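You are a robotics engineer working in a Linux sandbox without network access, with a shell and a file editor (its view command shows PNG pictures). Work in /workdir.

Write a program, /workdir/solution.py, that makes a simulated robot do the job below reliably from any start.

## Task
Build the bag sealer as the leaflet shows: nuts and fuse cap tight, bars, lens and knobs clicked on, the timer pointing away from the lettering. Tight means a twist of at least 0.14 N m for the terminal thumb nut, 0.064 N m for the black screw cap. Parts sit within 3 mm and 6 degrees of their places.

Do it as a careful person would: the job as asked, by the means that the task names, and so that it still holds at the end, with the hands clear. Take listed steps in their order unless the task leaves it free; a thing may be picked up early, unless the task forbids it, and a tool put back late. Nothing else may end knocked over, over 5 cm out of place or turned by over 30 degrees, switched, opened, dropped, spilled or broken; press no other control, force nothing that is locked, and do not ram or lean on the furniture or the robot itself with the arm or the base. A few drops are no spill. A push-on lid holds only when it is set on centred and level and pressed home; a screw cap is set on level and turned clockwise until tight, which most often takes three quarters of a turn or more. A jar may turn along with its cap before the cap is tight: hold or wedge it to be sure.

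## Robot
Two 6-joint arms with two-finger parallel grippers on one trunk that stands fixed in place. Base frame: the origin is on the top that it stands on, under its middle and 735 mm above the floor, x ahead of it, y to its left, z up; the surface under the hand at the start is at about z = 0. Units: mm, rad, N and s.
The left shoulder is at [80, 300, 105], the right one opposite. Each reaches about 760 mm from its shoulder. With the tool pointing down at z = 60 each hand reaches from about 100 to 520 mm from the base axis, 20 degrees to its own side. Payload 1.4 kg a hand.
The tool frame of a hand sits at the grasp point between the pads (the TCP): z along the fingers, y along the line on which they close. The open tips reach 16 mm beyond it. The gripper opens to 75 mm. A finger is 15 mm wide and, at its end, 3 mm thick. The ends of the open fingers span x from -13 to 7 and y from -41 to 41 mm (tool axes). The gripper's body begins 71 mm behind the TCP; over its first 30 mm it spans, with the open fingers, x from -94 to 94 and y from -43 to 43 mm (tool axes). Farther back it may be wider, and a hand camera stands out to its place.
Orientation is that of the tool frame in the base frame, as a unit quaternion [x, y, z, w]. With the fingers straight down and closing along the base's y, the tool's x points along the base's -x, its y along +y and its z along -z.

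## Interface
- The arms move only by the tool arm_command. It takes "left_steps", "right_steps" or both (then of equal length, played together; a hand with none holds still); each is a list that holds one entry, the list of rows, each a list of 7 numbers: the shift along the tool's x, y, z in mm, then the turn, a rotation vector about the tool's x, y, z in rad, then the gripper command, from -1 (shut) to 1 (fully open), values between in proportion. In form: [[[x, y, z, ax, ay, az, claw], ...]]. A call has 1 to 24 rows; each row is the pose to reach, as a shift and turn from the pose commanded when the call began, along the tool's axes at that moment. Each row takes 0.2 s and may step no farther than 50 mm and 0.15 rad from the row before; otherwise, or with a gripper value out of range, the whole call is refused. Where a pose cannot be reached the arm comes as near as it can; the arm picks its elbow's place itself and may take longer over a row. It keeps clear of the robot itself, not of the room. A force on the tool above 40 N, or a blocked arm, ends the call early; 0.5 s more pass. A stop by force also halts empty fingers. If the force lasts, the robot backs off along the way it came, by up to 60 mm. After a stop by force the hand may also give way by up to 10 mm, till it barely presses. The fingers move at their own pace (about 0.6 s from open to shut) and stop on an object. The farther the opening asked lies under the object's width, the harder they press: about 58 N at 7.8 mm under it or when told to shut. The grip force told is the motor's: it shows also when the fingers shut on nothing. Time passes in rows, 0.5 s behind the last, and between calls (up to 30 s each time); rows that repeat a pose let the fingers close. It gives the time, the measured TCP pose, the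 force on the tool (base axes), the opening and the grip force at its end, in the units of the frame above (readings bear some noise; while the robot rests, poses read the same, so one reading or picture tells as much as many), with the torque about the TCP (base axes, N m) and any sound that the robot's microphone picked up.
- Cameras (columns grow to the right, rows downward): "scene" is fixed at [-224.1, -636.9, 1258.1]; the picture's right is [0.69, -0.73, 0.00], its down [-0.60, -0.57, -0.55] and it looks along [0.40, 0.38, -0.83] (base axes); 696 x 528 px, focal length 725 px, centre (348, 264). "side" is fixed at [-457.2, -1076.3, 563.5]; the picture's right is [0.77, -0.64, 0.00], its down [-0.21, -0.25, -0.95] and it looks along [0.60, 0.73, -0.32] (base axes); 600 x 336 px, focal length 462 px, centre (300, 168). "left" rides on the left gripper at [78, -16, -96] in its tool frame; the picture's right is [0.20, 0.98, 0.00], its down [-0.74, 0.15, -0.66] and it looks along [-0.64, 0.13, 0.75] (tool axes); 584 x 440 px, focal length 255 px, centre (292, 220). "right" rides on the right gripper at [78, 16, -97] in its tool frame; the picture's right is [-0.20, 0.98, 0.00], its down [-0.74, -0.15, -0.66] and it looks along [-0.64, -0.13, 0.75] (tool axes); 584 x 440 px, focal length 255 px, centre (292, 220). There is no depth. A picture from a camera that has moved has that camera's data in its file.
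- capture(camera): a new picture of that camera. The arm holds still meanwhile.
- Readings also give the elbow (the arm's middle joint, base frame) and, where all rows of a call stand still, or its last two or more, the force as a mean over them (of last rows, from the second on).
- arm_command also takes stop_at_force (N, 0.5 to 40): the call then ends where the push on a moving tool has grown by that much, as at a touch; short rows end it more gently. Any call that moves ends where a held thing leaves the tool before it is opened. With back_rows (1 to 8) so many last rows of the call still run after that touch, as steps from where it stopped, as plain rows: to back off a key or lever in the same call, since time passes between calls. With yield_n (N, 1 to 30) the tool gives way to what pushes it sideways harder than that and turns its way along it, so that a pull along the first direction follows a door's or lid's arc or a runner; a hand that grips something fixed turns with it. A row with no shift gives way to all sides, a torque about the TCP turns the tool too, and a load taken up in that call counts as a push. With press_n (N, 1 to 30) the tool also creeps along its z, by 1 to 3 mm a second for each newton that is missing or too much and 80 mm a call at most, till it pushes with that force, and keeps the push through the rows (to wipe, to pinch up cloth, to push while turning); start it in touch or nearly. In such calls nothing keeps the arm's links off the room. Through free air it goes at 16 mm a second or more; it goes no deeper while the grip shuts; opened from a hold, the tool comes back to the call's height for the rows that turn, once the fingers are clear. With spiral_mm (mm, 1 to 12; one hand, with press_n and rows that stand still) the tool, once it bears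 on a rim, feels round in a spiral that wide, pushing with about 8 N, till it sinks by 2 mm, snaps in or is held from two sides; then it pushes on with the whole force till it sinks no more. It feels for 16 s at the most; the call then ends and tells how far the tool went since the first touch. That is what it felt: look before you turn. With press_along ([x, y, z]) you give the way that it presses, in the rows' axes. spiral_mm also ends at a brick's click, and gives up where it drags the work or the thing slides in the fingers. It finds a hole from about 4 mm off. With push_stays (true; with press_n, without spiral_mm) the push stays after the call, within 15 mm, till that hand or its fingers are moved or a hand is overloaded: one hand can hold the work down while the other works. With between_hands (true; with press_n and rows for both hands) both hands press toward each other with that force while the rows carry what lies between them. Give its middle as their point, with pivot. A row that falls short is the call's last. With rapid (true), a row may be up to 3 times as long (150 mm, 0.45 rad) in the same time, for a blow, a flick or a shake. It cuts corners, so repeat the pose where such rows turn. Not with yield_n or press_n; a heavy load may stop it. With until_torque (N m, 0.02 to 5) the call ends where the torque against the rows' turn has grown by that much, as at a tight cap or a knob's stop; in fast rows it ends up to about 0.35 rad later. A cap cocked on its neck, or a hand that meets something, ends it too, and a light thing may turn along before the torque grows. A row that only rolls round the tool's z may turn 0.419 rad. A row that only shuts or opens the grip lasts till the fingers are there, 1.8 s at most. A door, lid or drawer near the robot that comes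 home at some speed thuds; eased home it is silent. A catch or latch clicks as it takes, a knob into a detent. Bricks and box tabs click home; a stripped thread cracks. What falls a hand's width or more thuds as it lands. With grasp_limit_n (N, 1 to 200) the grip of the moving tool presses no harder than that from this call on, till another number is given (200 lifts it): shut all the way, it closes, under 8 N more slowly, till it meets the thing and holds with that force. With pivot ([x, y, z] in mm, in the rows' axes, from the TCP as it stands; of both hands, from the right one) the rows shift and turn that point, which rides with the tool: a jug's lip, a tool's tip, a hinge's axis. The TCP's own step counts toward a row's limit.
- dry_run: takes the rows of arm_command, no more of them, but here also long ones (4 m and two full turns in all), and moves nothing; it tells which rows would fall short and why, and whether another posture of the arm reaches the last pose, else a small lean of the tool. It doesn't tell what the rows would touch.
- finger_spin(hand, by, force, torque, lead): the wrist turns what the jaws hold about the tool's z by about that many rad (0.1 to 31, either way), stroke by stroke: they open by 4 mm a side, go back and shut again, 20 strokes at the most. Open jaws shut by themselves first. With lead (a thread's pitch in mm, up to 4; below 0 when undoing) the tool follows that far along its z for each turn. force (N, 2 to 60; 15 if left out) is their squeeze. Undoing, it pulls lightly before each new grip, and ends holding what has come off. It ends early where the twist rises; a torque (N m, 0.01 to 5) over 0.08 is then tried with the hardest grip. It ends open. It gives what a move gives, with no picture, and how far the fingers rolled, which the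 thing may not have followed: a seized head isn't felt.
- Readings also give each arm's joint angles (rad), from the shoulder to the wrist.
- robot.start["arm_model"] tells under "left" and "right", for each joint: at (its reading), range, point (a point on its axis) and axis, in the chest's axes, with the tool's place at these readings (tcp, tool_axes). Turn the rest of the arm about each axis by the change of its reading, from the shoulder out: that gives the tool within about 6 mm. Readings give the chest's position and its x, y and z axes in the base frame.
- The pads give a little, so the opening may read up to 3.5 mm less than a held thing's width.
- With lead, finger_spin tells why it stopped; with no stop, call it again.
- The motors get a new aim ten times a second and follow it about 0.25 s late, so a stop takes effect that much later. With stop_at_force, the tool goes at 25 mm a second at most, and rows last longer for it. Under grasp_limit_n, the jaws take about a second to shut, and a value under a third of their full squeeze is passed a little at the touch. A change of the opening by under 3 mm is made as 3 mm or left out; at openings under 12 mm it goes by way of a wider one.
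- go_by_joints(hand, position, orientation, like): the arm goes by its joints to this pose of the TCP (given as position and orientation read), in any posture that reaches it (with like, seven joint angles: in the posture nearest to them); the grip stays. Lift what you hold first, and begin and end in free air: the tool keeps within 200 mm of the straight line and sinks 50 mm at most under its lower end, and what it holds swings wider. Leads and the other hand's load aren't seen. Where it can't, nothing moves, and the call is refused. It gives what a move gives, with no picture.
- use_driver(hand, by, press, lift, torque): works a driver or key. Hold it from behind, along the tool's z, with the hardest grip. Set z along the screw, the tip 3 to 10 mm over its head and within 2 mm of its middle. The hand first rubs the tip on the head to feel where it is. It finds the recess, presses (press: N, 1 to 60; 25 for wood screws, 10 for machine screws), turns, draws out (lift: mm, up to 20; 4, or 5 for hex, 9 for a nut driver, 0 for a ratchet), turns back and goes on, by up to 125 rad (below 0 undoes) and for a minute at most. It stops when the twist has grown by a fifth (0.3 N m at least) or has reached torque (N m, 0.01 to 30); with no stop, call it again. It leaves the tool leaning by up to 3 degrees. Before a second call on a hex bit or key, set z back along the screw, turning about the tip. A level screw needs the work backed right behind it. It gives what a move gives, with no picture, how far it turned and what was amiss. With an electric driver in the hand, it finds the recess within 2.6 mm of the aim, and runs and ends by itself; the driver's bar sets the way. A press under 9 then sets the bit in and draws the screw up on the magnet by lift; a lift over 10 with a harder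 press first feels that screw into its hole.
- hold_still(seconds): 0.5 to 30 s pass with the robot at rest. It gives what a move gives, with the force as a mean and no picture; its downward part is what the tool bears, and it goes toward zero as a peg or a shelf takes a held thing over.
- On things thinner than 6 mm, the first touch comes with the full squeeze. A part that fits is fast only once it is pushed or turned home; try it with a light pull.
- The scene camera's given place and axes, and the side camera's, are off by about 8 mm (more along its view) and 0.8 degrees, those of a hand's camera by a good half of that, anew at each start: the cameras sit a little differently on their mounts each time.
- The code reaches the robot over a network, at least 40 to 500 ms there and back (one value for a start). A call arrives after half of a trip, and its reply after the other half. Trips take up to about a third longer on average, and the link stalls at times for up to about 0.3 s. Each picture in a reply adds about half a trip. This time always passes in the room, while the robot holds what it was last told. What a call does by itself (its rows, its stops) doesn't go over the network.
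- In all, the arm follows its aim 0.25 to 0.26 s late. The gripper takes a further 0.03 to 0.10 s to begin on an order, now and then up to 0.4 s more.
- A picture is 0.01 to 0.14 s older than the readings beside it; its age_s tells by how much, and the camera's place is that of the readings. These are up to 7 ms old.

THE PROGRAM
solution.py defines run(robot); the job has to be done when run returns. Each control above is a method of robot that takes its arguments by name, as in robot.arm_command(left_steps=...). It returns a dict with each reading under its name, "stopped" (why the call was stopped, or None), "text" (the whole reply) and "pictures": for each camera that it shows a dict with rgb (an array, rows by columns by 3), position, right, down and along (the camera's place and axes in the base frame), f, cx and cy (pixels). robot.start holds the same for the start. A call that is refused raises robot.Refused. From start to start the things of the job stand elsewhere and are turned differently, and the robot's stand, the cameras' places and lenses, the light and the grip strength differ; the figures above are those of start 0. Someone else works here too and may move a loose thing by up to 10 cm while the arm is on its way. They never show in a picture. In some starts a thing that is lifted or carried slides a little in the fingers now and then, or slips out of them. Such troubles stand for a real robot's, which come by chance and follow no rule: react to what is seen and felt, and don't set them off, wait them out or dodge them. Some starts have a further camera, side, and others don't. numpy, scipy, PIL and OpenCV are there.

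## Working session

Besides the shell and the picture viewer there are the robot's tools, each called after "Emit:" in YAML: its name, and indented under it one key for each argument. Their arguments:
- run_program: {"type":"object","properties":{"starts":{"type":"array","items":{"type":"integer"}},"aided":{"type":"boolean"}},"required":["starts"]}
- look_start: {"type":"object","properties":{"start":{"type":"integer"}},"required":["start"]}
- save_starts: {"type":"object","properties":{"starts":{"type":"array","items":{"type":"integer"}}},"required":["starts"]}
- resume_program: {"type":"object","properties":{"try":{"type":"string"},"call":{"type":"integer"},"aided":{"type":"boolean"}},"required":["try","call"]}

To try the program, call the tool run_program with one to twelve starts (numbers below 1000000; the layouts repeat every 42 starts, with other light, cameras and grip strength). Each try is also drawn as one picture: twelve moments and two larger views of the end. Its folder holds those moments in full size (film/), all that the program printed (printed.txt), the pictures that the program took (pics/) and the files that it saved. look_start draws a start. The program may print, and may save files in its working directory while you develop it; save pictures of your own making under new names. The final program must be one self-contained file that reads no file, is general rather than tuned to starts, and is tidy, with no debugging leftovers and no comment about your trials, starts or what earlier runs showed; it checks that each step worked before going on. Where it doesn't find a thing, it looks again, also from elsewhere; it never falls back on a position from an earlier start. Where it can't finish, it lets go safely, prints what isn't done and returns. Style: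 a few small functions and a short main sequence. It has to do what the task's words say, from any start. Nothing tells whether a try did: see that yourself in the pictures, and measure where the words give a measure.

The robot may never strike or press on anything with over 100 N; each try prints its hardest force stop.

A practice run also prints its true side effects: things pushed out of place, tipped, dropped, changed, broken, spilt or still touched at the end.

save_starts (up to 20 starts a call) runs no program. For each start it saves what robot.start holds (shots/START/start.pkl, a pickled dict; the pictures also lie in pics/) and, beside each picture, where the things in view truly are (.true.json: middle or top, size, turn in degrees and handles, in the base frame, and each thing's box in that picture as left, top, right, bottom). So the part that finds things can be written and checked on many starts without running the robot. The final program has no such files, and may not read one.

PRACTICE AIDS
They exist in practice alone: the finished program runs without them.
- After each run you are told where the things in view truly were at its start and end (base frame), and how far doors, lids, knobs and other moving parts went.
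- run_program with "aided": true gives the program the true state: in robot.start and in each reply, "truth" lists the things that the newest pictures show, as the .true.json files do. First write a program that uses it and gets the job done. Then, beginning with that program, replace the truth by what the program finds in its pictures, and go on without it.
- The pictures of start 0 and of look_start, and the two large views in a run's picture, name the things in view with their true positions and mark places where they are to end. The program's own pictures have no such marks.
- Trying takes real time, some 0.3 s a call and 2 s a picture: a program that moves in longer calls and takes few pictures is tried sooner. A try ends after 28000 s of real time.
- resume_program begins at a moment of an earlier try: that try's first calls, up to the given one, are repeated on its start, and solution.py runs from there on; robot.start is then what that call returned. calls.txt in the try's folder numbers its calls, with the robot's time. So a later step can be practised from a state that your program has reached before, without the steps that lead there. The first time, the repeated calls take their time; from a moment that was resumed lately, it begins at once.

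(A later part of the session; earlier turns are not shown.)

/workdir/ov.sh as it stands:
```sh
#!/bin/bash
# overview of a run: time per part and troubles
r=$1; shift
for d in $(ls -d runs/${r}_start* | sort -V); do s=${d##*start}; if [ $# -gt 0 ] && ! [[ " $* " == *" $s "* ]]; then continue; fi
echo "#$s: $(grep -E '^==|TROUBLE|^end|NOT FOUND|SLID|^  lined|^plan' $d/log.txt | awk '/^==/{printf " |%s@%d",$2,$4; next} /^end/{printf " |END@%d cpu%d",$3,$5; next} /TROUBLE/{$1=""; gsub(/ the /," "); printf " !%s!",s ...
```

Emit:
run_program:
  starts: [12,13,16,20,22,23,24,25,26,27,28,29]
  aided: true

```text
start 12: the program ran to its end; ended at 2095 s after 1243 calls; force stops 0; side effects: none; picture: runs/030_start12/film.png
truly, at the start (base frame, mm): sealer body middle [257.0, 101.0, 53.0], turned -84.0 degrees; white insulator bar middle [355.0, 453.0, 14.0], turned -90.0 degrees; heating strip middle [409.0, 452.0, 17.0], turned -90.0 degrees; brown non-stick cover middle [449.0, 498.0, 16.0], turned 87.0 degrees; return spring middle [212.0, 321.0, 21.0], turned 145.0 degrees; sealer arm middle [434.0, 146.0, 31.0], turned -94.0 degrees; red hinge pin middle [337.0, -327.0, 15.0], turned -165.0 degrees; fuse middle [262.0, -151.0, 22.0], turned -89.0 degrees; terminal thumb nut middle [237.0, 545.0, 10.0], turned 96.0 degrees; terminal thumb nut middle [302.0, 453.0, 13.0], turned -90.0 degrees; clamp bar middle [383.0, -180.0, 21.0], turned -89.0 degrees; clamp bar middle [431.0, -179.0, 21.0], turned -89.0 degrees; black push knob middle [414.0, -304.0, 23.0], turned 23.0 degrees; black screw cap middle [247.0, -239.0, 18.0], turned 26.0 degrees; orange lamp lens middle [304.0, -230.0, 14.0], turned -178.0 degrees; white timer knob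 middle [326.0, -133.0, 15.0], turned -178.0 degrees
truly, at the end (base frame, mm): sealer body middle [258.0, 101.0, 53.0], turned -84.0 degrees; white insulator bar middle [276.0, 35.0, 70.0], turned 96.0 degrees; heating strip middle [276.0, 35.0, 80.0], turned 96.0 degrees; brown non-stick cover middle [276.0, 34.0, 72.0], turned -84.0 degrees; return spring middle [265.0, 149.0, 83.0], turned 142.0 degrees; sealer arm middle [266.0, 129.0, 118.0], turned -84.0 degrees; red hinge pin middle [248.0, 251.0, 92.0], turned -84.0 degrees; fuse middle [216.0, 137.0, 78.0], turned -84.0 degrees; terminal thumb nut middle [285.0, -47.0, 89.0], turned 108.0 degrees; terminal thumb nut middle [268.0, 116.0, 89.0], turned 157.0 degrees; clamp bar middle [295.0, 37.0, 79.0], turned -84.0 degrees; clamp bar middle [258.0, 33.0, 79.0], turned -84.0 degrees; black push knob middle [279.0, -1.0, 162.0], turned 149.0 degrees; black screw cap middle [217.0, 137.0, 83.0], turned -151.0 degrees; orange lamp lens middle [219.0, 85.0, 70.0], turned -172.0 degrees; white timer knob middle [214.0, 195.0, 73.0], turned -82.0 degrees

start 13: the program ran to its end; ended at 2503 s after 1344 calls; force stops 0; side effects: none; picture: runs/030_start13/film.png
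truly, at the start (base frame, mm): sealer body middle [246.0, 19.0, 53.0], turned -100.0 degrees; white insulator bar middle [343.0, 335.0, 14.0], turned -90.0 degrees; heating strip middle [397.0, 335.0, 17.0], turned -90.0 degrees; brown non-stick cover middle [449.0, 335.0, 16.0], turned -90.0 degrees; return spring middle [121.0, 222.0, 21.0], turned 55.0 degrees; sealer arm middle [413.0, 20.0, 31.0], turned -99.0 degrees; red hinge pin middle [275.0, -407.0, 15.0], turned -179.0 degrees; fuse middle [286.0, -248.0, 22.0], turned -96.0 degrees; terminal thumb nut middle [315.0, 449.0, 9.0], turned 38.0 degrees; terminal thumb nut middle [290.0, 335.0, 13.0], turned -90.0 degrees; clamp bar middle [402.0, -291.0, 21.0], turned -96.0 degrees; clamp bar middle [450.0, -296.0, 21.0], turned -96.0 degrees; black push knob middle [457.0, -385.0, 23.0], turned -99.0 degrees; black screw cap middle [389.0, -404.0, 18.0], turned -86.0 degrees; orange lamp lens middle [358.0, -345.0, 14.0], turned 151.0 degrees; white timer knob middle [329.0, -270.0, 15.0], turned 53.0 degrees
truly, at the end (base frame, mm): sealer body middle [246.0, 19.0, 53.0], turned -100.0 degrees; white insulator bar middle [245.0, -49.0, 70.0], turned 80.0 degrees; heating strip middle [246.0, -49.0, 80.0], turned -100.0 degrees; brown non-stick cover middle [246.0, -50.0, 72.0], turned 80.0 degrees; return spring middle [266.0, 64.0, 83.0], turned 120.0 degrees; sealer arm middle [262.0, 44.0, 118.0], turned -100.0 degrees; red hinge pin middle [278.0, 167.0, 92.0], turned -100.0 degrees; terminal thumb nut middle [260.0, 31.0, 89.0], turned -80.0 degrees; terminal thumb nut middle [232.0, -131.0, 89.0], turned -162.0 degrees; clamp bar middle [227.0, -46.0, 79.0], turned -100.0 degrees; clamp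 bar middle [264.0, -53.0, 79.0], turned -100.0 degrees; black push knob middle [238.0, -84.0, 162.0], turned -20.0 degrees; black screw cap middle [216.0, 65.0, 83.0], turned 157.0 degrees; orange lamp lens middle [204.0, 14.0, 70.0], turned -129.0 degrees; white timer knob middle [231.0, 122.0, 73.0], turned -99.0 degrees; sealer parts tray middle [365.0, 335.0, 9.0], turned -90.0 degrees

start 16: the program ran to its end; ended at 2154 s after 1268 calls; force stops 0; side effects: none; picture: runs/030_start16/film.png
truly, at the start (base frame, mm): sealer body middle [305.0, 56.0, 53.0], turned -91.0 degrees; white insulator bar middle [352.0, 393.0, 14.0], turned -90.0 degrees; heating strip middle [406.0, 393.0, 17.0], turned -90.0 degrees; brown non-stick cover middle [458.0, 392.0, 16.0], turned -90.0 degrees; return spring middle [118.0, 243.0, 21.0], turned 68.0 degrees; sealer arm middle [446.0, 92.0, 31.0], turned -96.0 degrees; red hinge pin middle [329.0, -346.0, 15.0], turned -73.0 degrees; fuse middle [270.0, -237.0, 22.0], turned -81.0 degrees; terminal thumb nut middle [110.0, 463.0, 7.0], turned 21.0 degrees; terminal thumb nut middle [236.0, 406.0, 7.0], turned -110.0 degrees; clamp bar middle [393.0, -248.0, 21.0], turned -81.0 degrees; clamp bar middle [441.0, -240.0, 21.0], turned -81.0 degrees; black push knob middle [458.0, -348.0, 23.0], turned -56.0 degrees; black screw cap middle [279.0, -291.0, 21.0], turned -81.0 degrees; orange lamp lens middle [348.0, -302.0, 14.0], turned -112.0 degrees; white timer knob middle [344.0, -203.0, 15.0], turned -131.0 degrees
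truly, at the end (base frame, mm): sealer body middle [305.0, 56.0, 53.0], turned -91.0 degrees; white insulator bar middle [315.0, -13.0, 70.0], turned 89.0 degrees; heating strip middle [314.0, -12.0, 80.0], turned -91.0 degrees; brown non-stick cover middle [315.0, -11.0, 72.0], turned 89.0 degrees; return spring middle [118.0, 243.0, 21.0], turned 68.0 degrees; sealer arm middle [446.0, 92.0, 31.0], turned -96.0 degrees; red hinge pin middle [329.0, -346.0, 15.0], turned -73.0 degrees; fuse middle [270.0, -237.0, 22.0], turned -81.0 degrees; terminal thumb nut middle [313.0, -94.0, 89.0], turned -92.0 degrees; terminal thumb nut middle [317.0, 70.0, 89.0], turned 170.0 degrees; clamp bar middle [296.0, -12.0, 79.0], turned 89.0 degrees; clamp bar middle [334.0, -13.0, 79.0], turned 89.0 degrees; black push knob middle [458.0, -348.0, 23.0], turned -56.0 degrees; black screw cap middle [279.0, -291.0, 21.0], turned -81.0 degrees; orange lamp lens middle [348.0, -302.0, 14.0], turned -112.0 degrees; white timer knob middle [344.0, -203.0, 15.0], turned -131.0 degrees
Stopped, as DEV CAP. Not done: spring, fuse, timer, lens, cap, lever, pin, knob

start 20: the program ran to its end; ended at 3697 s after 1527 calls; force stops 0; side effects: none; picture: runs/030_start20/film.png
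truly, at the start (base frame, mm): sealer body middle [263.0, -46.0, 53.0], turned -79.0 degrees; white insulator bar middle [325.0, 302.0, 14.0], turned -82.0 degrees; heating strip middle [378.0, 310.0, 17.0], turned -82.0 degrees; brown non-stick cover middle [430.0, 317.0, 16.0], turned -82.0 degrees; sealer arm middle [443.0, -28.0, 31.0], turned -84.0 degrees; red hinge pin middle [232.0, -408.0, 9.0], turned 7.0 degrees; fuse middle [285.0, -290.0, 22.0], turned -90.0 degrees; terminal thumb nut middle [449.0, 170.0, 7.0], turned 148.0 degrees; terminal thumb nut middle [236.0, 370.0, 13.0], turned -93.0 degrees; clamp bar middle [405.0, -320.0, 21.0], turned -90.0 degrees; clamp bar middle [453.0, -320.0, 21.0], turned -90.0 degrees; black push knob middle [462.0, -445.0, 23.0], turned 140.0 degrees; black screw cap middle [279.0, -437.0, 18.0], turned 126.0 degrees; orange lamp lens middle [336.0, -407.0, 14.0], turned -117.0 degrees; white timer knob middle [321.0, -358.0, 15.0], turned 160.0 degrees; sealer parts tray middle [346.0, 305.0, 9.0], turned -82.0 degrees
truly, at the end (base frame, mm): sealer body middle [263.0, -46.0, 53.0], turned -79.0 degrees; white insulator bar middle [288.0, -111.0, 70.0], turned -79.0 degrees; heating strip middle [288.0, -110.0, 80.0], turned -79.0 degrees; brown non-stick cover middle [287.0, -110.0, 72.0], turned -79.0 degrees; return spring middle [266.0, 2.0, 83.0], turned -150.0 degrees; sealer arm middle [269.0, -18.0, 118.0], turned -80.0 degrees; red hinge pin middle [241.0, 102.0, 92.0], turned -79.0 degrees; terminal thumb nut middle [272.0, -30.0, 89.0], turned 53.0 degrees; clamp bar middle [269.0, -114.0, 79.0], turned -79.0 degrees; clamp bar middle [306.0, -107.0, 79.0], turned 101.0 degrees; black push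 knob middle [292.0, -146.0, 163.0], turned -149.0 degrees; black screw cap middle [219.0, -14.0, 83.0], turned -38.0 degrees; orange lamp lens middle [226.0, -66.0, 70.0], turned -48.0 degrees; white timer knob middle [212.0, 44.0, 73.0], turned -80.0 degrees; sealer fittings tray middle [365.0, -355.0, 9.0], turned -90.0 degrees; sealer parts tray middle [346.0, 305.0, 9.0], turned -82.0 degrees

start 22: the program ran to its end; ended at 2611 s after 1581 calls; force stops 0; side effects: none; picture: runs/030_start22/film.png
truly, at the start (base frame, mm): sealer body middle [256.0, -27.0, 53.0], turned 78.0 degrees; white insulator bar middle [343.0, 285.0, 14.0], turned -90.0 degrees; heating strip middle [397.0, 285.0, 17.0], turned -90.0 degrees; brown non-stick cover middle [449.0, 285.0, 16.0], turned -90.0 degrees; return spring middle [192.0, 190.0, 21.0], turned 18.0 degrees; sealer arm middle [436.0, -46.0, 31.0], turned -109.0 degrees; red hinge pin middle [234.0, -454.0, 9.0], turned -173.0 degrees; fuse middle [285.0, -290.0, 22.0], turned -90.0 degrees; terminal thumb nut middle [281.0, 377.0, 13.0], turned 133.0 degrees; terminal thumb nut middle [441.0, 363.0, 13.0], turned 90.0 degrees; clamp bar middle [405.0, -320.0, 21.0], turned -90.0 degrees; clamp bar middle [453.0, -320.0, 21.0], turned -90.0 degrees; black push knob middle [357.0, -379.0, 23.0], turned -125.0 degrees; black screw cap middle [261.0, -343.0, 18.0], turned -82.0 degrees; orange lamp lens middle [368.0, -429.0, 14.0], turned -98.0 degrees; white timer knob middle [368.0, -300.0, 15.0], turned 96.0 degrees
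truly, at the end (base frame, mm): sealer body middle [256.0, -26.0, 53.0], turned 78.0 degrees; white insulator bar middle [258.0, 43.0, 70.0], turned -102.0 degrees; heating strip middle [258.0, 43.0, 80.0], turned -103.0 degrees; brown non-stick cover middle [258.0, 43.0, 72.0], turned -102.0 degrees; return spring middle [234.0, -70.0, 83.0], turned -10.0 degrees; sealer arm middle [241.0, -51.0, 118.0], turned 77.0 degrees; red hinge pin middle [218.0, -172.0, 92.0], turned 78.0 degrees; terminal thumb nut middle [241.0, -37.0, 89.0], turned -73.0 degrees; clamp bar middle [277.0, 39.0, 79.0], turned 77.0 degrees; clamp bar middle [240.0, 47.0, 79.0], turned 77.0 degrees; black push knob middle [272.0, 76.0, 162.0], turned -49.0 degrees; black screw cap middle [283.0, -73.0, 83.0], turned -44.0 degrees; orange lamp lens middle [298.0, -23.0, 70.0], turned -55.0 degrees; white timer knob middle [267.0, -129.0, 73.0], turned 79.0 degrees; sealer fittings tray middle [365.0, -355.0, 9.0], turned -90.0 degrees; sealer parts tray middle [365.0, 285.0, 9.0], turned -90.0 degrees

start 23: the program ran to its end; ended at 1827 s after 1117 calls; force stops 0; side effects: none; picture: runs/030_start23/film.png
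truly, at the start (base frame, mm): sealer body middle [294.0, 84.0, 53.0], turned -88.0 degrees; white insulator bar middle [359.0, 429.0, 14.0], turned -87.0 degrees; heating strip middle [413.0, 432.0, 17.0], turned -87.0 degrees; brown non-stick cover middle [465.0, 435.0, 16.0], turned -87.0 degrees; return spring middle [202.0, 337.0, 21.0], turned -138.0 degrees; sealer arm middle [411.0, 71.0, 31.0], turned -93.0 degrees; red hinge pin middle [320.0, -218.0, 15.0], turned 144.0 degrees; terminal thumb nut middle [270.0, 457.0, 13.0], turned -77.0 degrees; terminal thumb nut middle [306.0, 427.0, 13.0], turned -87.0 degrees; clamp bar middle [392.0, -207.0, 21.0], turned -97.0 degrees; clamp bar middle [439.0, -213.0, 21.0], turned -97.0 degrees; black push knob middle [414.0, -305.0, 23.0], turned -97.0 degrees; black screw cap middle [269.0, -216.0, 21.0], turned -97.0 degrees; orange lamp lens middle [246.0, -175.0, 14.0], turned -128.0 degrees; white timer knob middle [258.0, -312.0, 15.0], turned -67.0 degrees; sealer fittings tray middle [348.0, -236.0, 9.0], turned -97.0 degrees
truly, at the end (base frame, mm): sealer body middle [294.0, 84.0, 53.0], turned -88.0 degrees; white insulator bar middle [309.0, 17.0, 70.0], turned 92.0 degrees; heating strip middle [308.0, 17.0, 80.0], turned -88.0 degrees; brown non-stick cover middle [310.0, 17.0, 72.0], turned 92.0 degrees; return spring middle [304.0, 132.0, 83.0], turned 149.0 degrees; sealer arm middle [304.0, 111.0, 118.0], turned -89.0 degrees; red hinge pin middle [294.0, 234.0, 92.0], turned -87.0 degrees; terminal thumb nut middle [312.0, -65.0, 89.0], turned 178.0 degrees; terminal thumb nut middle [306.0, 99.0, 89.0], turned 154.0 degrees; clamp bar middle [290.0, 16.0, 79.0], turned -87.0 degrees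; clamp bar middle [328.0, 17.0, 79.0], turned -88.0 degrees; black push knob middle [306.0, -19.0, 162.0], turned -66.0 degrees; black screw cap middle [256.0, 123.0, 83.0], turned -128.0 degrees; orange lamp lens middle [255.0, 71.0, 70.0], turned -175.0 degrees; white timer knob middle [258.0, 181.0, 73.0], turned -88.0 degrees; sealer parts tray middle [381.0, 430.0, 9.0], turned -87.0 degrees

start 24: the program ran to its end; ended at 2978 s after 1783 calls; force stops 0; side effects: none; picture: runs/030_start24/film.png
truly, at the start (base frame, mm): sealer body middle [251.0, -43.0, 53.0], turned -87.0 degrees; white insulator bar middle [331.0, 315.0, 14.0], turned -91.0 degrees; heating strip middle [385.0, 314.0, 17.0], turned -91.0 degrees; brown non-stick cover middle [437.0, 314.0, 16.0], turned -91.0 degrees; return spring middle [328.0, 164.0, 21.0], turned -151.0 degrees; sealer arm middle [418.0, 10.0, 31.0], turned -76.0 degrees; red hinge pin middle [393.0, -226.0, 9.0], turned -86.0 degrees; fuse middle [285.0, -290.0, 22.0], turned -90.0 degrees; terminal thumb nut middle [494.0, 307.0, 7.0], turned 87.0 degrees; terminal thumb nut middle [270.0, 338.0, 13.0], turned -125.0 degrees; clamp bar middle [388.0, -319.0, 13.0], turned -90.0 degrees; clamp bar middle [453.0, -320.0, 21.0], turned -90.0 degrees; black push knob middle [230.0, -370.0, 17.0], turned 77.0 degrees; black screw cap middle [298.0, -354.0, 18.0], turned 87.0 degrees; orange lamp lens middle [463.0, -402.0, 14.0], turned -147.0 degrees; white timer knob middle [381.0, -440.0, 15.0], turned -178.0 degrees
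truly, at the end (base frame, mm): sealer body middle [251.0, -43.0, 53.0], turned -87.0 degrees; white insulator bar middle [267.0, -110.0, 70.0], turned 93.0 degrees; heating strip middle [266.0, -110.0, 80.0], turned 93.0 degrees; brown non-stick cover middle [266.0, -110.0, 72.0], turned 93.0 degrees; return spring middle [261.0, 5.0, 83.0], turned -177.0 degrees; sealer arm middle [261.0, -15.0, 118.0], turned -87.0 degrees; red hinge pin middle [249.0, 108.0, 92.0], turned -79.0 degrees; terminal thumb nut middle [263.0, -28.0, 89.0], turned -9.0 degrees; terminal thumb nut middle [271.0, -192.0, 89.0], turned -178.0 degrees; clamp bar middle [248.0, -111.0, 79.0], turned -87.0 degrees; clamp bar middle [286.0, -109.0, 79.0], turned -87.0 degrees; black push knob middle [266.0, -146.0, 162.0], turned -146.0 degrees; black screw cap middle [212.0, -5.0, 83.0], turned 53.0 degrees; orange lamp lens middle [212.0, -57.0, 70.0], turned -70.0 degrees; white timer knob middle [213.0, 54.0, 73.0], turned -87.0 degrees; sealer fittings tray middle [365.0, -355.0, 9.0], turned -90.0 degrees

start 25: the program ran to its end; ended at 3978 s after 1781 calls; force stops 0; side effects: none; picture: runs/030_start25/film.png
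truly, at the start (base frame, mm): sealer body middle [273.0, 51.0, 53.0], turned -99.0 degrees; white insulator bar middle [364.0, 420.0, 14.0], turned -81.0 degrees; heating strip middle [417.0, 428.0, 17.0], turned -81.0 degrees; brown non-stick cover middle [476.0, 418.0, 16.0], turned -83.0 degrees; return spring middle [160.0, 261.0, 21.0], turned -113.0 degrees; sealer arm middle [460.0, 86.0, 31.0], turned -93.0 degrees; red hinge pin middle [282.0, -358.0, 15.0], turned -158.0 degrees; fuse middle [285.0, -190.0, 22.0], turned -90.0 degrees; terminal thumb nut middle [250.0, 438.0, 9.0], turned -111.0 degrees; terminal thumb nut middle [312.0, 412.0, 13.0], turned -81.0 degrees; clamp bar middle [405.0, -220.0, 21.0], turned -90.0 degrees; clamp bar middle [459.0, -295.0, 13.0], turned 99.0 degrees; black push knob middle [351.0, -249.0, 23.0], turned -127.0 degrees; black screw cap middle [208.0, -291.0, 12.0], turned 172.0 degrees; orange lamp lens middle [345.0, -369.0, 8.0], turned -155.0 degrees; white timer knob middle [357.0, -181.0, 15.0], turned -106.0 degrees
truly, at the end (base frame, mm): sealer body middle [273.0, 51.0, 53.0], turned -99.0 degrees; white insulator bar middle [276.0, -18.0, 70.0], turned 81.0 degrees; heating strip middle [275.0, -17.0, 80.0], turned -99.0 degrees; brown non-stick cover middle [276.0, -18.0, 72.0], turned 81.0 degrees; sealer arm middle [289.0, 76.0, 118.0], turned -99.0 degrees; red hinge pin middle [301.0, 199.0, 92.0], turned -99.0 degrees; terminal thumb nut middle [263.0, -99.0, 89.0], turned -130.0 degrees; terminal thumb nut middle [287.0, 63.0, 89.0], turned 164.0 degrees; clamp bar middle [294.0, -21.0, 79.0], turned -99.0 degrees; clamp bar middle [257.0, -15.0, 79.0], turned 82.0 degrees; black push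 knob middle [268.0, -53.0, 162.0], turned -122.0 degrees; black screw cap middle [243.0, 96.0, 83.0], turned 44.0 degrees; orange lamp lens middle [232.0, 45.0, 70.0], turned -6.0 degrees; white timer knob middle [255.0, 153.0, 73.0], turned -98.0 degrees; sealer parts tray middle [386.0, 424.0, 9.0], turned -81.0 degrees; sealer fittings tray middle [365.0, -255.0, 9.0], turned -90.0 degrees

start 26: the program ran to its end; ended at 1763 s after 909 calls; force stops 0; side effects: none; picture: runs/030_start26/film.png
truly, at the start (base frame, mm): sealer body middle [260.0, -28.0, 53.0], turned -98.0 degrees; white insulator bar middle [343.0, 285.0, 14.0], turned -90.0 degrees; heating strip middle [397.0, 285.0, 17.0], turned -90.0 degrees; brown non-stick cover middle [456.0, 310.0, 16.0], turned -101.0 degrees; return spring middle [261.0, 232.0, 27.0], turned -116.0 degrees; sealer arm middle [448.0, -13.0, 31.0], turned -100.0 degrees; red hinge pin middle [254.0, -419.0, 14.0], turned -73.0 degrees; fuse middle [287.0, -313.0, 22.0], turned -90.0 degrees; terminal thumb nut middle [236.0, 369.0, 9.0], turned -73.0 degrees; terminal thumb nut middle [290.0, 285.0, 13.0], turned -90.0 degrees; clamp bar middle [407.0, -344.0, 21.0], turned -90.0 degrees; clamp bar middle [455.0, -344.0, 21.0], turned -90.0 degrees; black push knob middle [441.0, -439.0, 23.0], turned -90.0 degrees; black screw cap middle [311.0, -367.0, 18.0], turned -120.0 degrees; orange lamp lens middle [362.0, -376.0, 14.0], turned -50.0 degrees; white timer knob middle [344.0, -305.0, 15.0], turned -87.0 degrees
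truly, at the end (base frame, mm): sealer body middle [260.0, -28.0, 53.0], turned -98.0 degrees; white insulator bar middle [262.0, -97.0, 70.0], turned -99.0 degrees; heating strip middle [262.0, -96.0, 80.0], turned -99.0 degrees; brown non-stick cover middle [456.0, 310.0, 16.0], turned -101.0 degrees; return spring middle [261.0, 232.0, 27.0], turned -116.0 degrees; sealer arm middle [448.0, -13.0, 31.0], turned -100.0 degrees; red hinge pin middle [254.0, -419.0, 14.0], turned -73.0 degrees; fuse middle [287.0, -313.0, 22.0], turned -90.0 degrees; terminal thumb nut middle [274.0, -16.0, 89.0], turned -63.0 degrees; terminal thumb nut middle [290.0, 285.0, 13.0], turned -90.0 degrees; clamp bar middle [407.0, -344.0, 21.0], turned -90.0 degrees; clamp bar middle [455.0, -344.0, 21.0], turned -90.0 degrees; black push knob middle [441.0, -439.0, 23.0], turned -90.0 degrees; black screw cap middle [311.0, -367.0, 18.0], turned -120.0 degrees; orange lamp lens middle [362.0, -376.0, 14.0], turned -50.0 degrees; white timer knob middle [344.0, -305.0, 15.0], turned -87.0 degrees
Stopped, as DEV CAP. Not done: nut, cover, bar, bar, spring, fuse, timer, lens, cap, lever, pin, knob

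start 27: the program ran to its end; ended at 3088 s after 1871 calls; force stops 0; side effects: bs arm on the floor; picture: runs/030_start27/film.png
truly, at the start (base frame, mm): sealer body middle [261.0, 120.0, 53.0], turned 92.0 degrees; white insulator bar middle [375.0, 454.0, 14.0], turned -80.0 degrees; heating strip middle [428.0, 463.0, 17.0], turned -80.0 degrees; brown non-stick cover middle [479.0, 472.0, 16.0], turned -80.0 degrees; return spring middle [165.0, 337.0, 21.0], turned -137.0 degrees; sealer arm middle [434.0, 107.0, 31.0], turned -90.0 degrees; red hinge pin middle [262.0, -317.0, 9.0], turned -88.0 degrees; terminal thumb nut middle [312.0, 504.0, 13.0], turned -80.0 degrees; terminal thumb nut middle [236.0, 481.0, 7.0], turned -55.0 degrees; clamp bar middle [389.0, -155.0, 21.0], turned -94.0 degrees; clamp bar middle [436.0, -159.0, 21.0], turned -94.0 degrees; black push knob middle [388.0, -263.0, 23.0], turned -41.0 degrees; orange lamp lens middle [318.0, -271.0, 14.0], turned -134.0 degrees; white timer knob middle [340.0, -129.0, 15.0], turned 85.0 degrees; sealer fittings tray middle [346.0, -187.0, 9.0], turned -94.0 degrees; sealer parts tray middle [396.0, 458.0, 9.0], turned -80.0 degrees
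truly, at the end (base frame, mm): sealer body middle [261.0, 120.0, 53.0], turned 92.0 degrees; white insulator bar middle [246.0, 188.0, 70.0], turned 92.0 degrees; heating strip middle [247.0, 188.0, 80.0], turned -88.0 degrees; brown non-stick cover middle [246.0, 188.0, 72.0], turned -88.0 degrees; return spring middle [251.0, 73.0, 83.0], turned 1.0 degrees; sealer arm middle [226.0, -433.0, -722.0], turned 178.0 degrees; red hinge pin middle [262.0, -317.0, 9.0], turned -88.0 degrees; terminal thumb nut middle [249.0, 106.0, 89.0], turned 148.0 degrees; terminal thumb nut middle [245.0, 270.0, 89.0], turned -157.0 degrees; clamp bar middle [266.0, 188.0, 79.0], turned -89.0 degrees; clamp bar middle [228.0, 187.0, 79.0], turned -88.0 degrees; black push knob middle [420.0, -285.0, 23.0], turned -45.0 degrees; black screw cap middle [299.0, 81.0, 83.0], turned -149.0 degrees; orange lamp lens middle [301.0, 133.0, 70.0], turned -144.0 degrees; white timer knob middle [297.0, 23.0, 73.0], turned 91.0 degrees; sealer parts tray middle [396.0, 458.0, 9.0], turned -80.0 degrees
Stopped, as DEV CAP. Not done: lever, pin, knob

start 28: the program ran to its end; ended at 4285 s after 2455 calls; force stops 0; side effects: none; picture: runs/030_start28/film.png
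truly, at the start (base frame, mm): sealer body middle [259.0, -40.0, 53.0], turned -105.0 degrees; white insulator bar middle [358.0, 297.0, 14.0], turned -84.0 degrees; heating strip middle [412.0, 303.0, 17.0], turned -84.0 degrees; brown non-stick cover middle [463.0, 308.0, 16.0], turned -84.0 degrees; return spring middle [211.0, 261.0, 21.0], turned -163.0 degrees; sealer arm middle [420.0, -2.0, 31.0], turned -95.0 degrees; red hinge pin middle [361.0, -415.0, 15.0], turned -90.0 degrees; terminal thumb nut middle [456.0, 223.0, 13.0], turned 50.0 degrees; terminal thumb nut middle [263.0, 378.0, 13.0], turned -10.0 degrees; clamp bar middle [405.0, -320.0, 21.0], turned -90.0 degrees; clamp bar middle [453.0, -320.0, 21.0], turned -90.0 degrees; black push knob middle [351.0, -475.0, 17.0], turned 48.0 degrees; black screw cap middle [306.0, -368.0, 18.0], turned -10.0 degrees; orange lamp lens middle [421.0, -395.0, 14.0], turned -94.0 degrees; white timer knob middle [359.0, -324.0, 15.0], turned -179.0 degrees; sealer parts tray middle [380.0, 299.0, 9.0], turned -84.0 degrees
truly, at the end (base frame, mm): sealer body middle [259.0, -40.0, 53.0], turned -106.0 degrees; white insulator bar middle [253.0, -108.0, 70.0], turned -106.0 degrees; heating strip middle [253.0, -108.0, 80.0], turned -106.0 degrees; brown non-stick cover middle [253.0, -108.0, 72.0], turned -106.0 degrees; return spring middle [283.0, 3.0, 83.0], turned 91.0 degrees; sealer arm middle [278.0, -17.0, 119.0], turned -105.0 degrees; terminal thumb nut middle [274.0, -29.0, 89.0], turned -2.0 degrees; terminal thumb nut middle [230.0, -187.0, 89.0], turned 64.0 degrees; clamp bar middle [234.0, -103.0, 79.0], turned 75.0 degrees; clamp bar middle [270.0, -113.0, 79.0], turned 74.0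 degrees; black push knob middle [351.0, -475.0, 17.0], turned 48.0 degrees; black screw cap middle [234.0, 9.0, 83.0], turned 168.0 degrees; orange lamp lens middle [217.0, -40.0, 70.0], turned -18.0 degrees; sealer fittings tray middle [365.0, -355.0, 9.0], turned -90.0 degrees; sealer parts tray middle [414.0, 282.0, 9.0], turned -73.0 degrees; yellow t-shirt middle [199.0, 686.0, 35.0], its own corners (two of the hem, then the upper outer ends) [[223.0, 626.0, 1.0], [176.0, 677.0, 1.0], [210.0, 792.0, 1.0], [238.0, 711.0, 1.0]], the middle of its top edge [220.0, 702.0, 77.0], 17% lying open
Stopped, as DEV CAP. Not done: pin, knob

start 29: the program ran to its end; ended at 3249 s after 1556 calls; force stops 0; side effects: none; picture: runs/030_start29/film.png
truly, at the start (base frame, mm): sealer body middle [275.0, 64.0, 53.0], turned -104.0 degrees; white insulator bar middle [338.0, 433.0, 14.0], turned -88.0 degrees; heating strip middle [392.0, 435.0, 17.0], turned -88.0 degrees; brown non-stick cover middle [444.0, 437.0, 16.0], turned -88.0 degrees; return spring middle [224.0, 287.0, 21.0], turned -85.0 degrees; sealer arm middle [429.0, 57.0, 31.0], turned -90.0 degrees; red hinge pin middle [391.0, -342.0, 15.0], turned -80.0 degrees; terminal thumb nut middle [492.0, 358.0, 9.0], turned -13.0 degrees; terminal thumb nut middle [299.0, 468.0, 13.0], turned 163.0 degrees; clamp bar middle [418.0, -241.0, 21.0], turned -80.0 degrees; clamp bar middle [465.0, -233.0, 21.0], turned -80.0 degrees; black push knob middle [469.0, -328.0, 23.0], turned -80.0 degrees; black screw cap middle [361.0, -221.0, 18.0], turned 147.0 degrees; orange lamp lens middle [236.0, -215.0, 8.0], turned -133.0 degrees; white timer knob middle [384.0, -272.0, 15.0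], turned 93.0 degrees; sealer fittings tray middle [385.0, -282.0, 9.0], turned -80.0 degrees
truly, at the end (base frame, mm): sealer body middle [275.0, 64.0, 53.0], turned -104.0 degrees; white insulator bar middle [270.0, -5.0, 70.0], turned 76.0 degrees; heating strip middle [270.0, -6.0, 80.0], turned -105.0 degrees; brown non-stick cover middle [271.0, -6.0, 72.0], turned 76.0 degrees; return spring middle [298.0, 107.0, 83.0], turned -159.0 degrees; sealer arm middle [294.0, 87.0, 118.0], turned -105.0 degrees; red hinge pin middle [318.0, 208.0, 92.0], turned -105.0 degrees; terminal thumb nut middle [249.0, -85.0, 89.0], turned -128.0 degrees; terminal thumb nut middle [290.0, 74.0, 89.0], turned 24.0 degrees; clamp bar middle [252.0, 0.0, 79.0], turned -104.0 degrees; clamp bar middle [288.0, -10.0, 79.0], turned -104.0 degrees; black push knob middle [261.0, -39.0, 162.0], turned -16.0 degrees; black screw cap middle [249.0, 112.0, 83.0], turned 75.0 degrees; orange lamp lens middle [233.0, 62.0, 70.0], turned -73.0 degrees; white timer knob middle [267.0, 167.0, 73.0], turned -106.0 degrees; sealer parts tray middle [360.0, 434.0, 9.0], turned -88.0 degrees
```

```bash
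cd /workdir; cp -r src tmp/src_030; ./ov.sh 030
```

```text
#12:  |insulator@0 l. |strip@150 l. |nut@199 l. |nut@452 l l. |cover@772 l. |bar@832 r. |bar@914 r. |spring@1005 l.. |fuse@1126 l.~ |timer@1185 l. |lens@1249 r. |cap@1304 r r. |lever@1565 l. |pin@1642 r. l. |knob@1994 r. |END@2095 cpu285
#13:  |insulator@0 l. |strip@218 l l. |nut@267 l l l l l l l l. |nut@644 l. |cover@1021 l. |bar@1099 r. |bar@1246 r. |spring@1322 l ! fingers did not get round spring! l. |fuse@1526 r. |timer@1589 r. |lens@1651 r. |cap@1724 r r r r r. |lever@2106 l. |pin@2219 r r r r.. |knob@2397 r. |END@2502 cpu464
#16:  |insulator@0 l. |strip@175 l l l. |nut@225 l. |nut@484 l. |cover@811 l. |bar@864 r. |bar@941 r. |spring@1026 l ! left arm touched something! l l ! left arm touched something! l ! no hand can get spring to its place! l ! no hand can get spring to its place! l ! no hand can get spring to its place! l ! no hand can get spring to its place! l ! no hand can get spring to its place! l ! no hand can get spring to its place! l ! left arm touched something! l ! fingers did not get round spring! |END@2153 cpu407
#20:  |insulator@0 l.. |strip@305 l. |nut@358 l. |nut@720 l. |cover@1112 l. |bar@1166 r. |bar@1296 r r. |spring@1361 l~.. |fuse@1469 r. |timer@1524 r. |lens@1595 r. |cap@1648 r r r r r r r r r r. |lever@2186 l. |pin@2309 r l l l l l l l l l l l l l l l l l l l l l l l l l l l l l l l l l l l l l l l l. r. |knob@3602 r. |END@3696 cpu1561
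#22:  |insulator@0 l. |strip@161 l. |nut@197 l. |nut@499 l. |cover@805 l l. |bar@874 r. |bar@952 r. |spring@1078 r. |fuse@1153 r. |timer@1204 r ! timer is not where it was! r. |lens@1387 r. |cap@1431 r r. l~. |lever@1828 l r. l ! fingers did not get round lever! r.~~. |pin@2342 r r. |knob@2489 r. |END@2611 cpu295
#23:  |insulator@0 ?timer l. |strip@159 l l l. |nut@247 l. |nut@508 l. |cover@823 l. |bar@881 r. |bar@955 r. |spring@1011 l. |fuse@1064 r. |timer@1118 r. |lens@1276 r. |cap@1338 r.. |lever@1529 l. |pin@1629 r. |knob@1732 r. |END@1827 cpu170
#24:  |insulator@0 l ! no hand can get insulator to its place! l ! fingers did not shut on insulator alone! r ! insulator is not where it was! l. |strip@541 l. |nut@591 l. |nut@913 l. |cover@1239 l. |bar@1337 r. |bar@1435 r r r r r r r r r r r r r r~~ r. |spring@1687 l. |fuse@1729 r r. |timer@1774 r. |lens@1859 r. |cap@1906 r r r.. |lever@2242 l. |pin@2338 r r r r r r r r r r r r r r r r r l. l l l l l. |knob@2902 r. |END@2978 cpu626
#25:  |insulator@0 l. |strip@190 l l l. |nut@257 l. |nut@614 l. ! nut is not where it was let go! l ! no hand can get nut to its place! l ! no hand can get nut to its place! l ! no hand can get nut to its place! l ! no hand can get nut to its place! l ! no hand can get nut to its place! |cover@1754 l. |bar@1867 r. |bar@1960 r r r l. |spring@2138 l. |fuse@2189 r. |timer@2275 r. |lens@2337 r. |cap@2403 r r r r r r r r r r r r r r r r r r r r r l l l r r l r l r r. |lever@3681 l l. |pin@3774 r. |knob@3863 r. |END@3977 cpu1823
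#26:  |insulator@0 l. |strip@203 l. |nut@276 l. ! nut is not where it was let go! l ! no hand can get nut to its place! l ! no hand can get nut to its place! l ! no hand can get nut to its place! l ! no hand can get nut to its place! l ! no hand can get nut to its place! l ! no hand can get nut to its place! l ! no hand can get nut to its place! l ! no hand can get nut to its place! |nut@1749 |END@1762 cpu430
#27:  |insulator@0 l. |strip@161 l l l. |nut@211 l. |nut@458 l. |cover@721 l. |bar@778 r. |bar@925 r l. |spring@1063 l. |fuse@1127 l l l. |timer@1209 r. |lens@1269 r. |cap@1357 r l........ ! cap does not go in! r l. |lever@2173 l l l l l l l l l l l l l l r~~ r r r r r r r r r r ! lever is not where it was! ?lever ! lever is not to be seen! ?lever ! lever is not to be seen! ?lever ! lever is not to be seen! ?lever ! lever is not to be seen! ?lever ! lever is not to be seen! ?lever ! lever is not to be seen! ?lever ! lever is not to be seen! |END@3088 cpu822
#28:  |insulator@0 l. |strip@169 l. |nut@244 l. |nut@596 l. ! nut is not where it was let go! l ! no hand can get nut to its place! l ! no hand can get nut to its place! l ! no hand can get nut to its place! l ! no hand can get nut to its place! l ! no hand can get nut to its place! |cover@1626 l. |bar@1704 r. |bar@1770 r. |spring@1867 l. |fuse@1907 r. |timer@1953 r. |lens@1999 r. |cap@2046 r r. |lever@2304 l. |pin@2371 r........ ! pin does not go in! r. r r r r r r r r r r r r r r~. ! pin does not go in! r~.~ r r r r. |END@4285 cpu955
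#29:  |insulator@0 l. |strip@201 l l l l. |nut@245 l. |nut@502 l. |cover@845 l. |bar@906 r. |bar@1047 r. |spring@1133 l. |fuse@1191 r.~ |timer@1242 r. |lens@1348 r. |cap@1390 r l l l l l. |lever@1714 l. |pin@1774 r l. l~ ! left arm was stopped: out of reach! r r r r r r r r r r r r r r r r r r r r r r r r r r r r. |knob@3153 r. |END@3248 cpu1336
```

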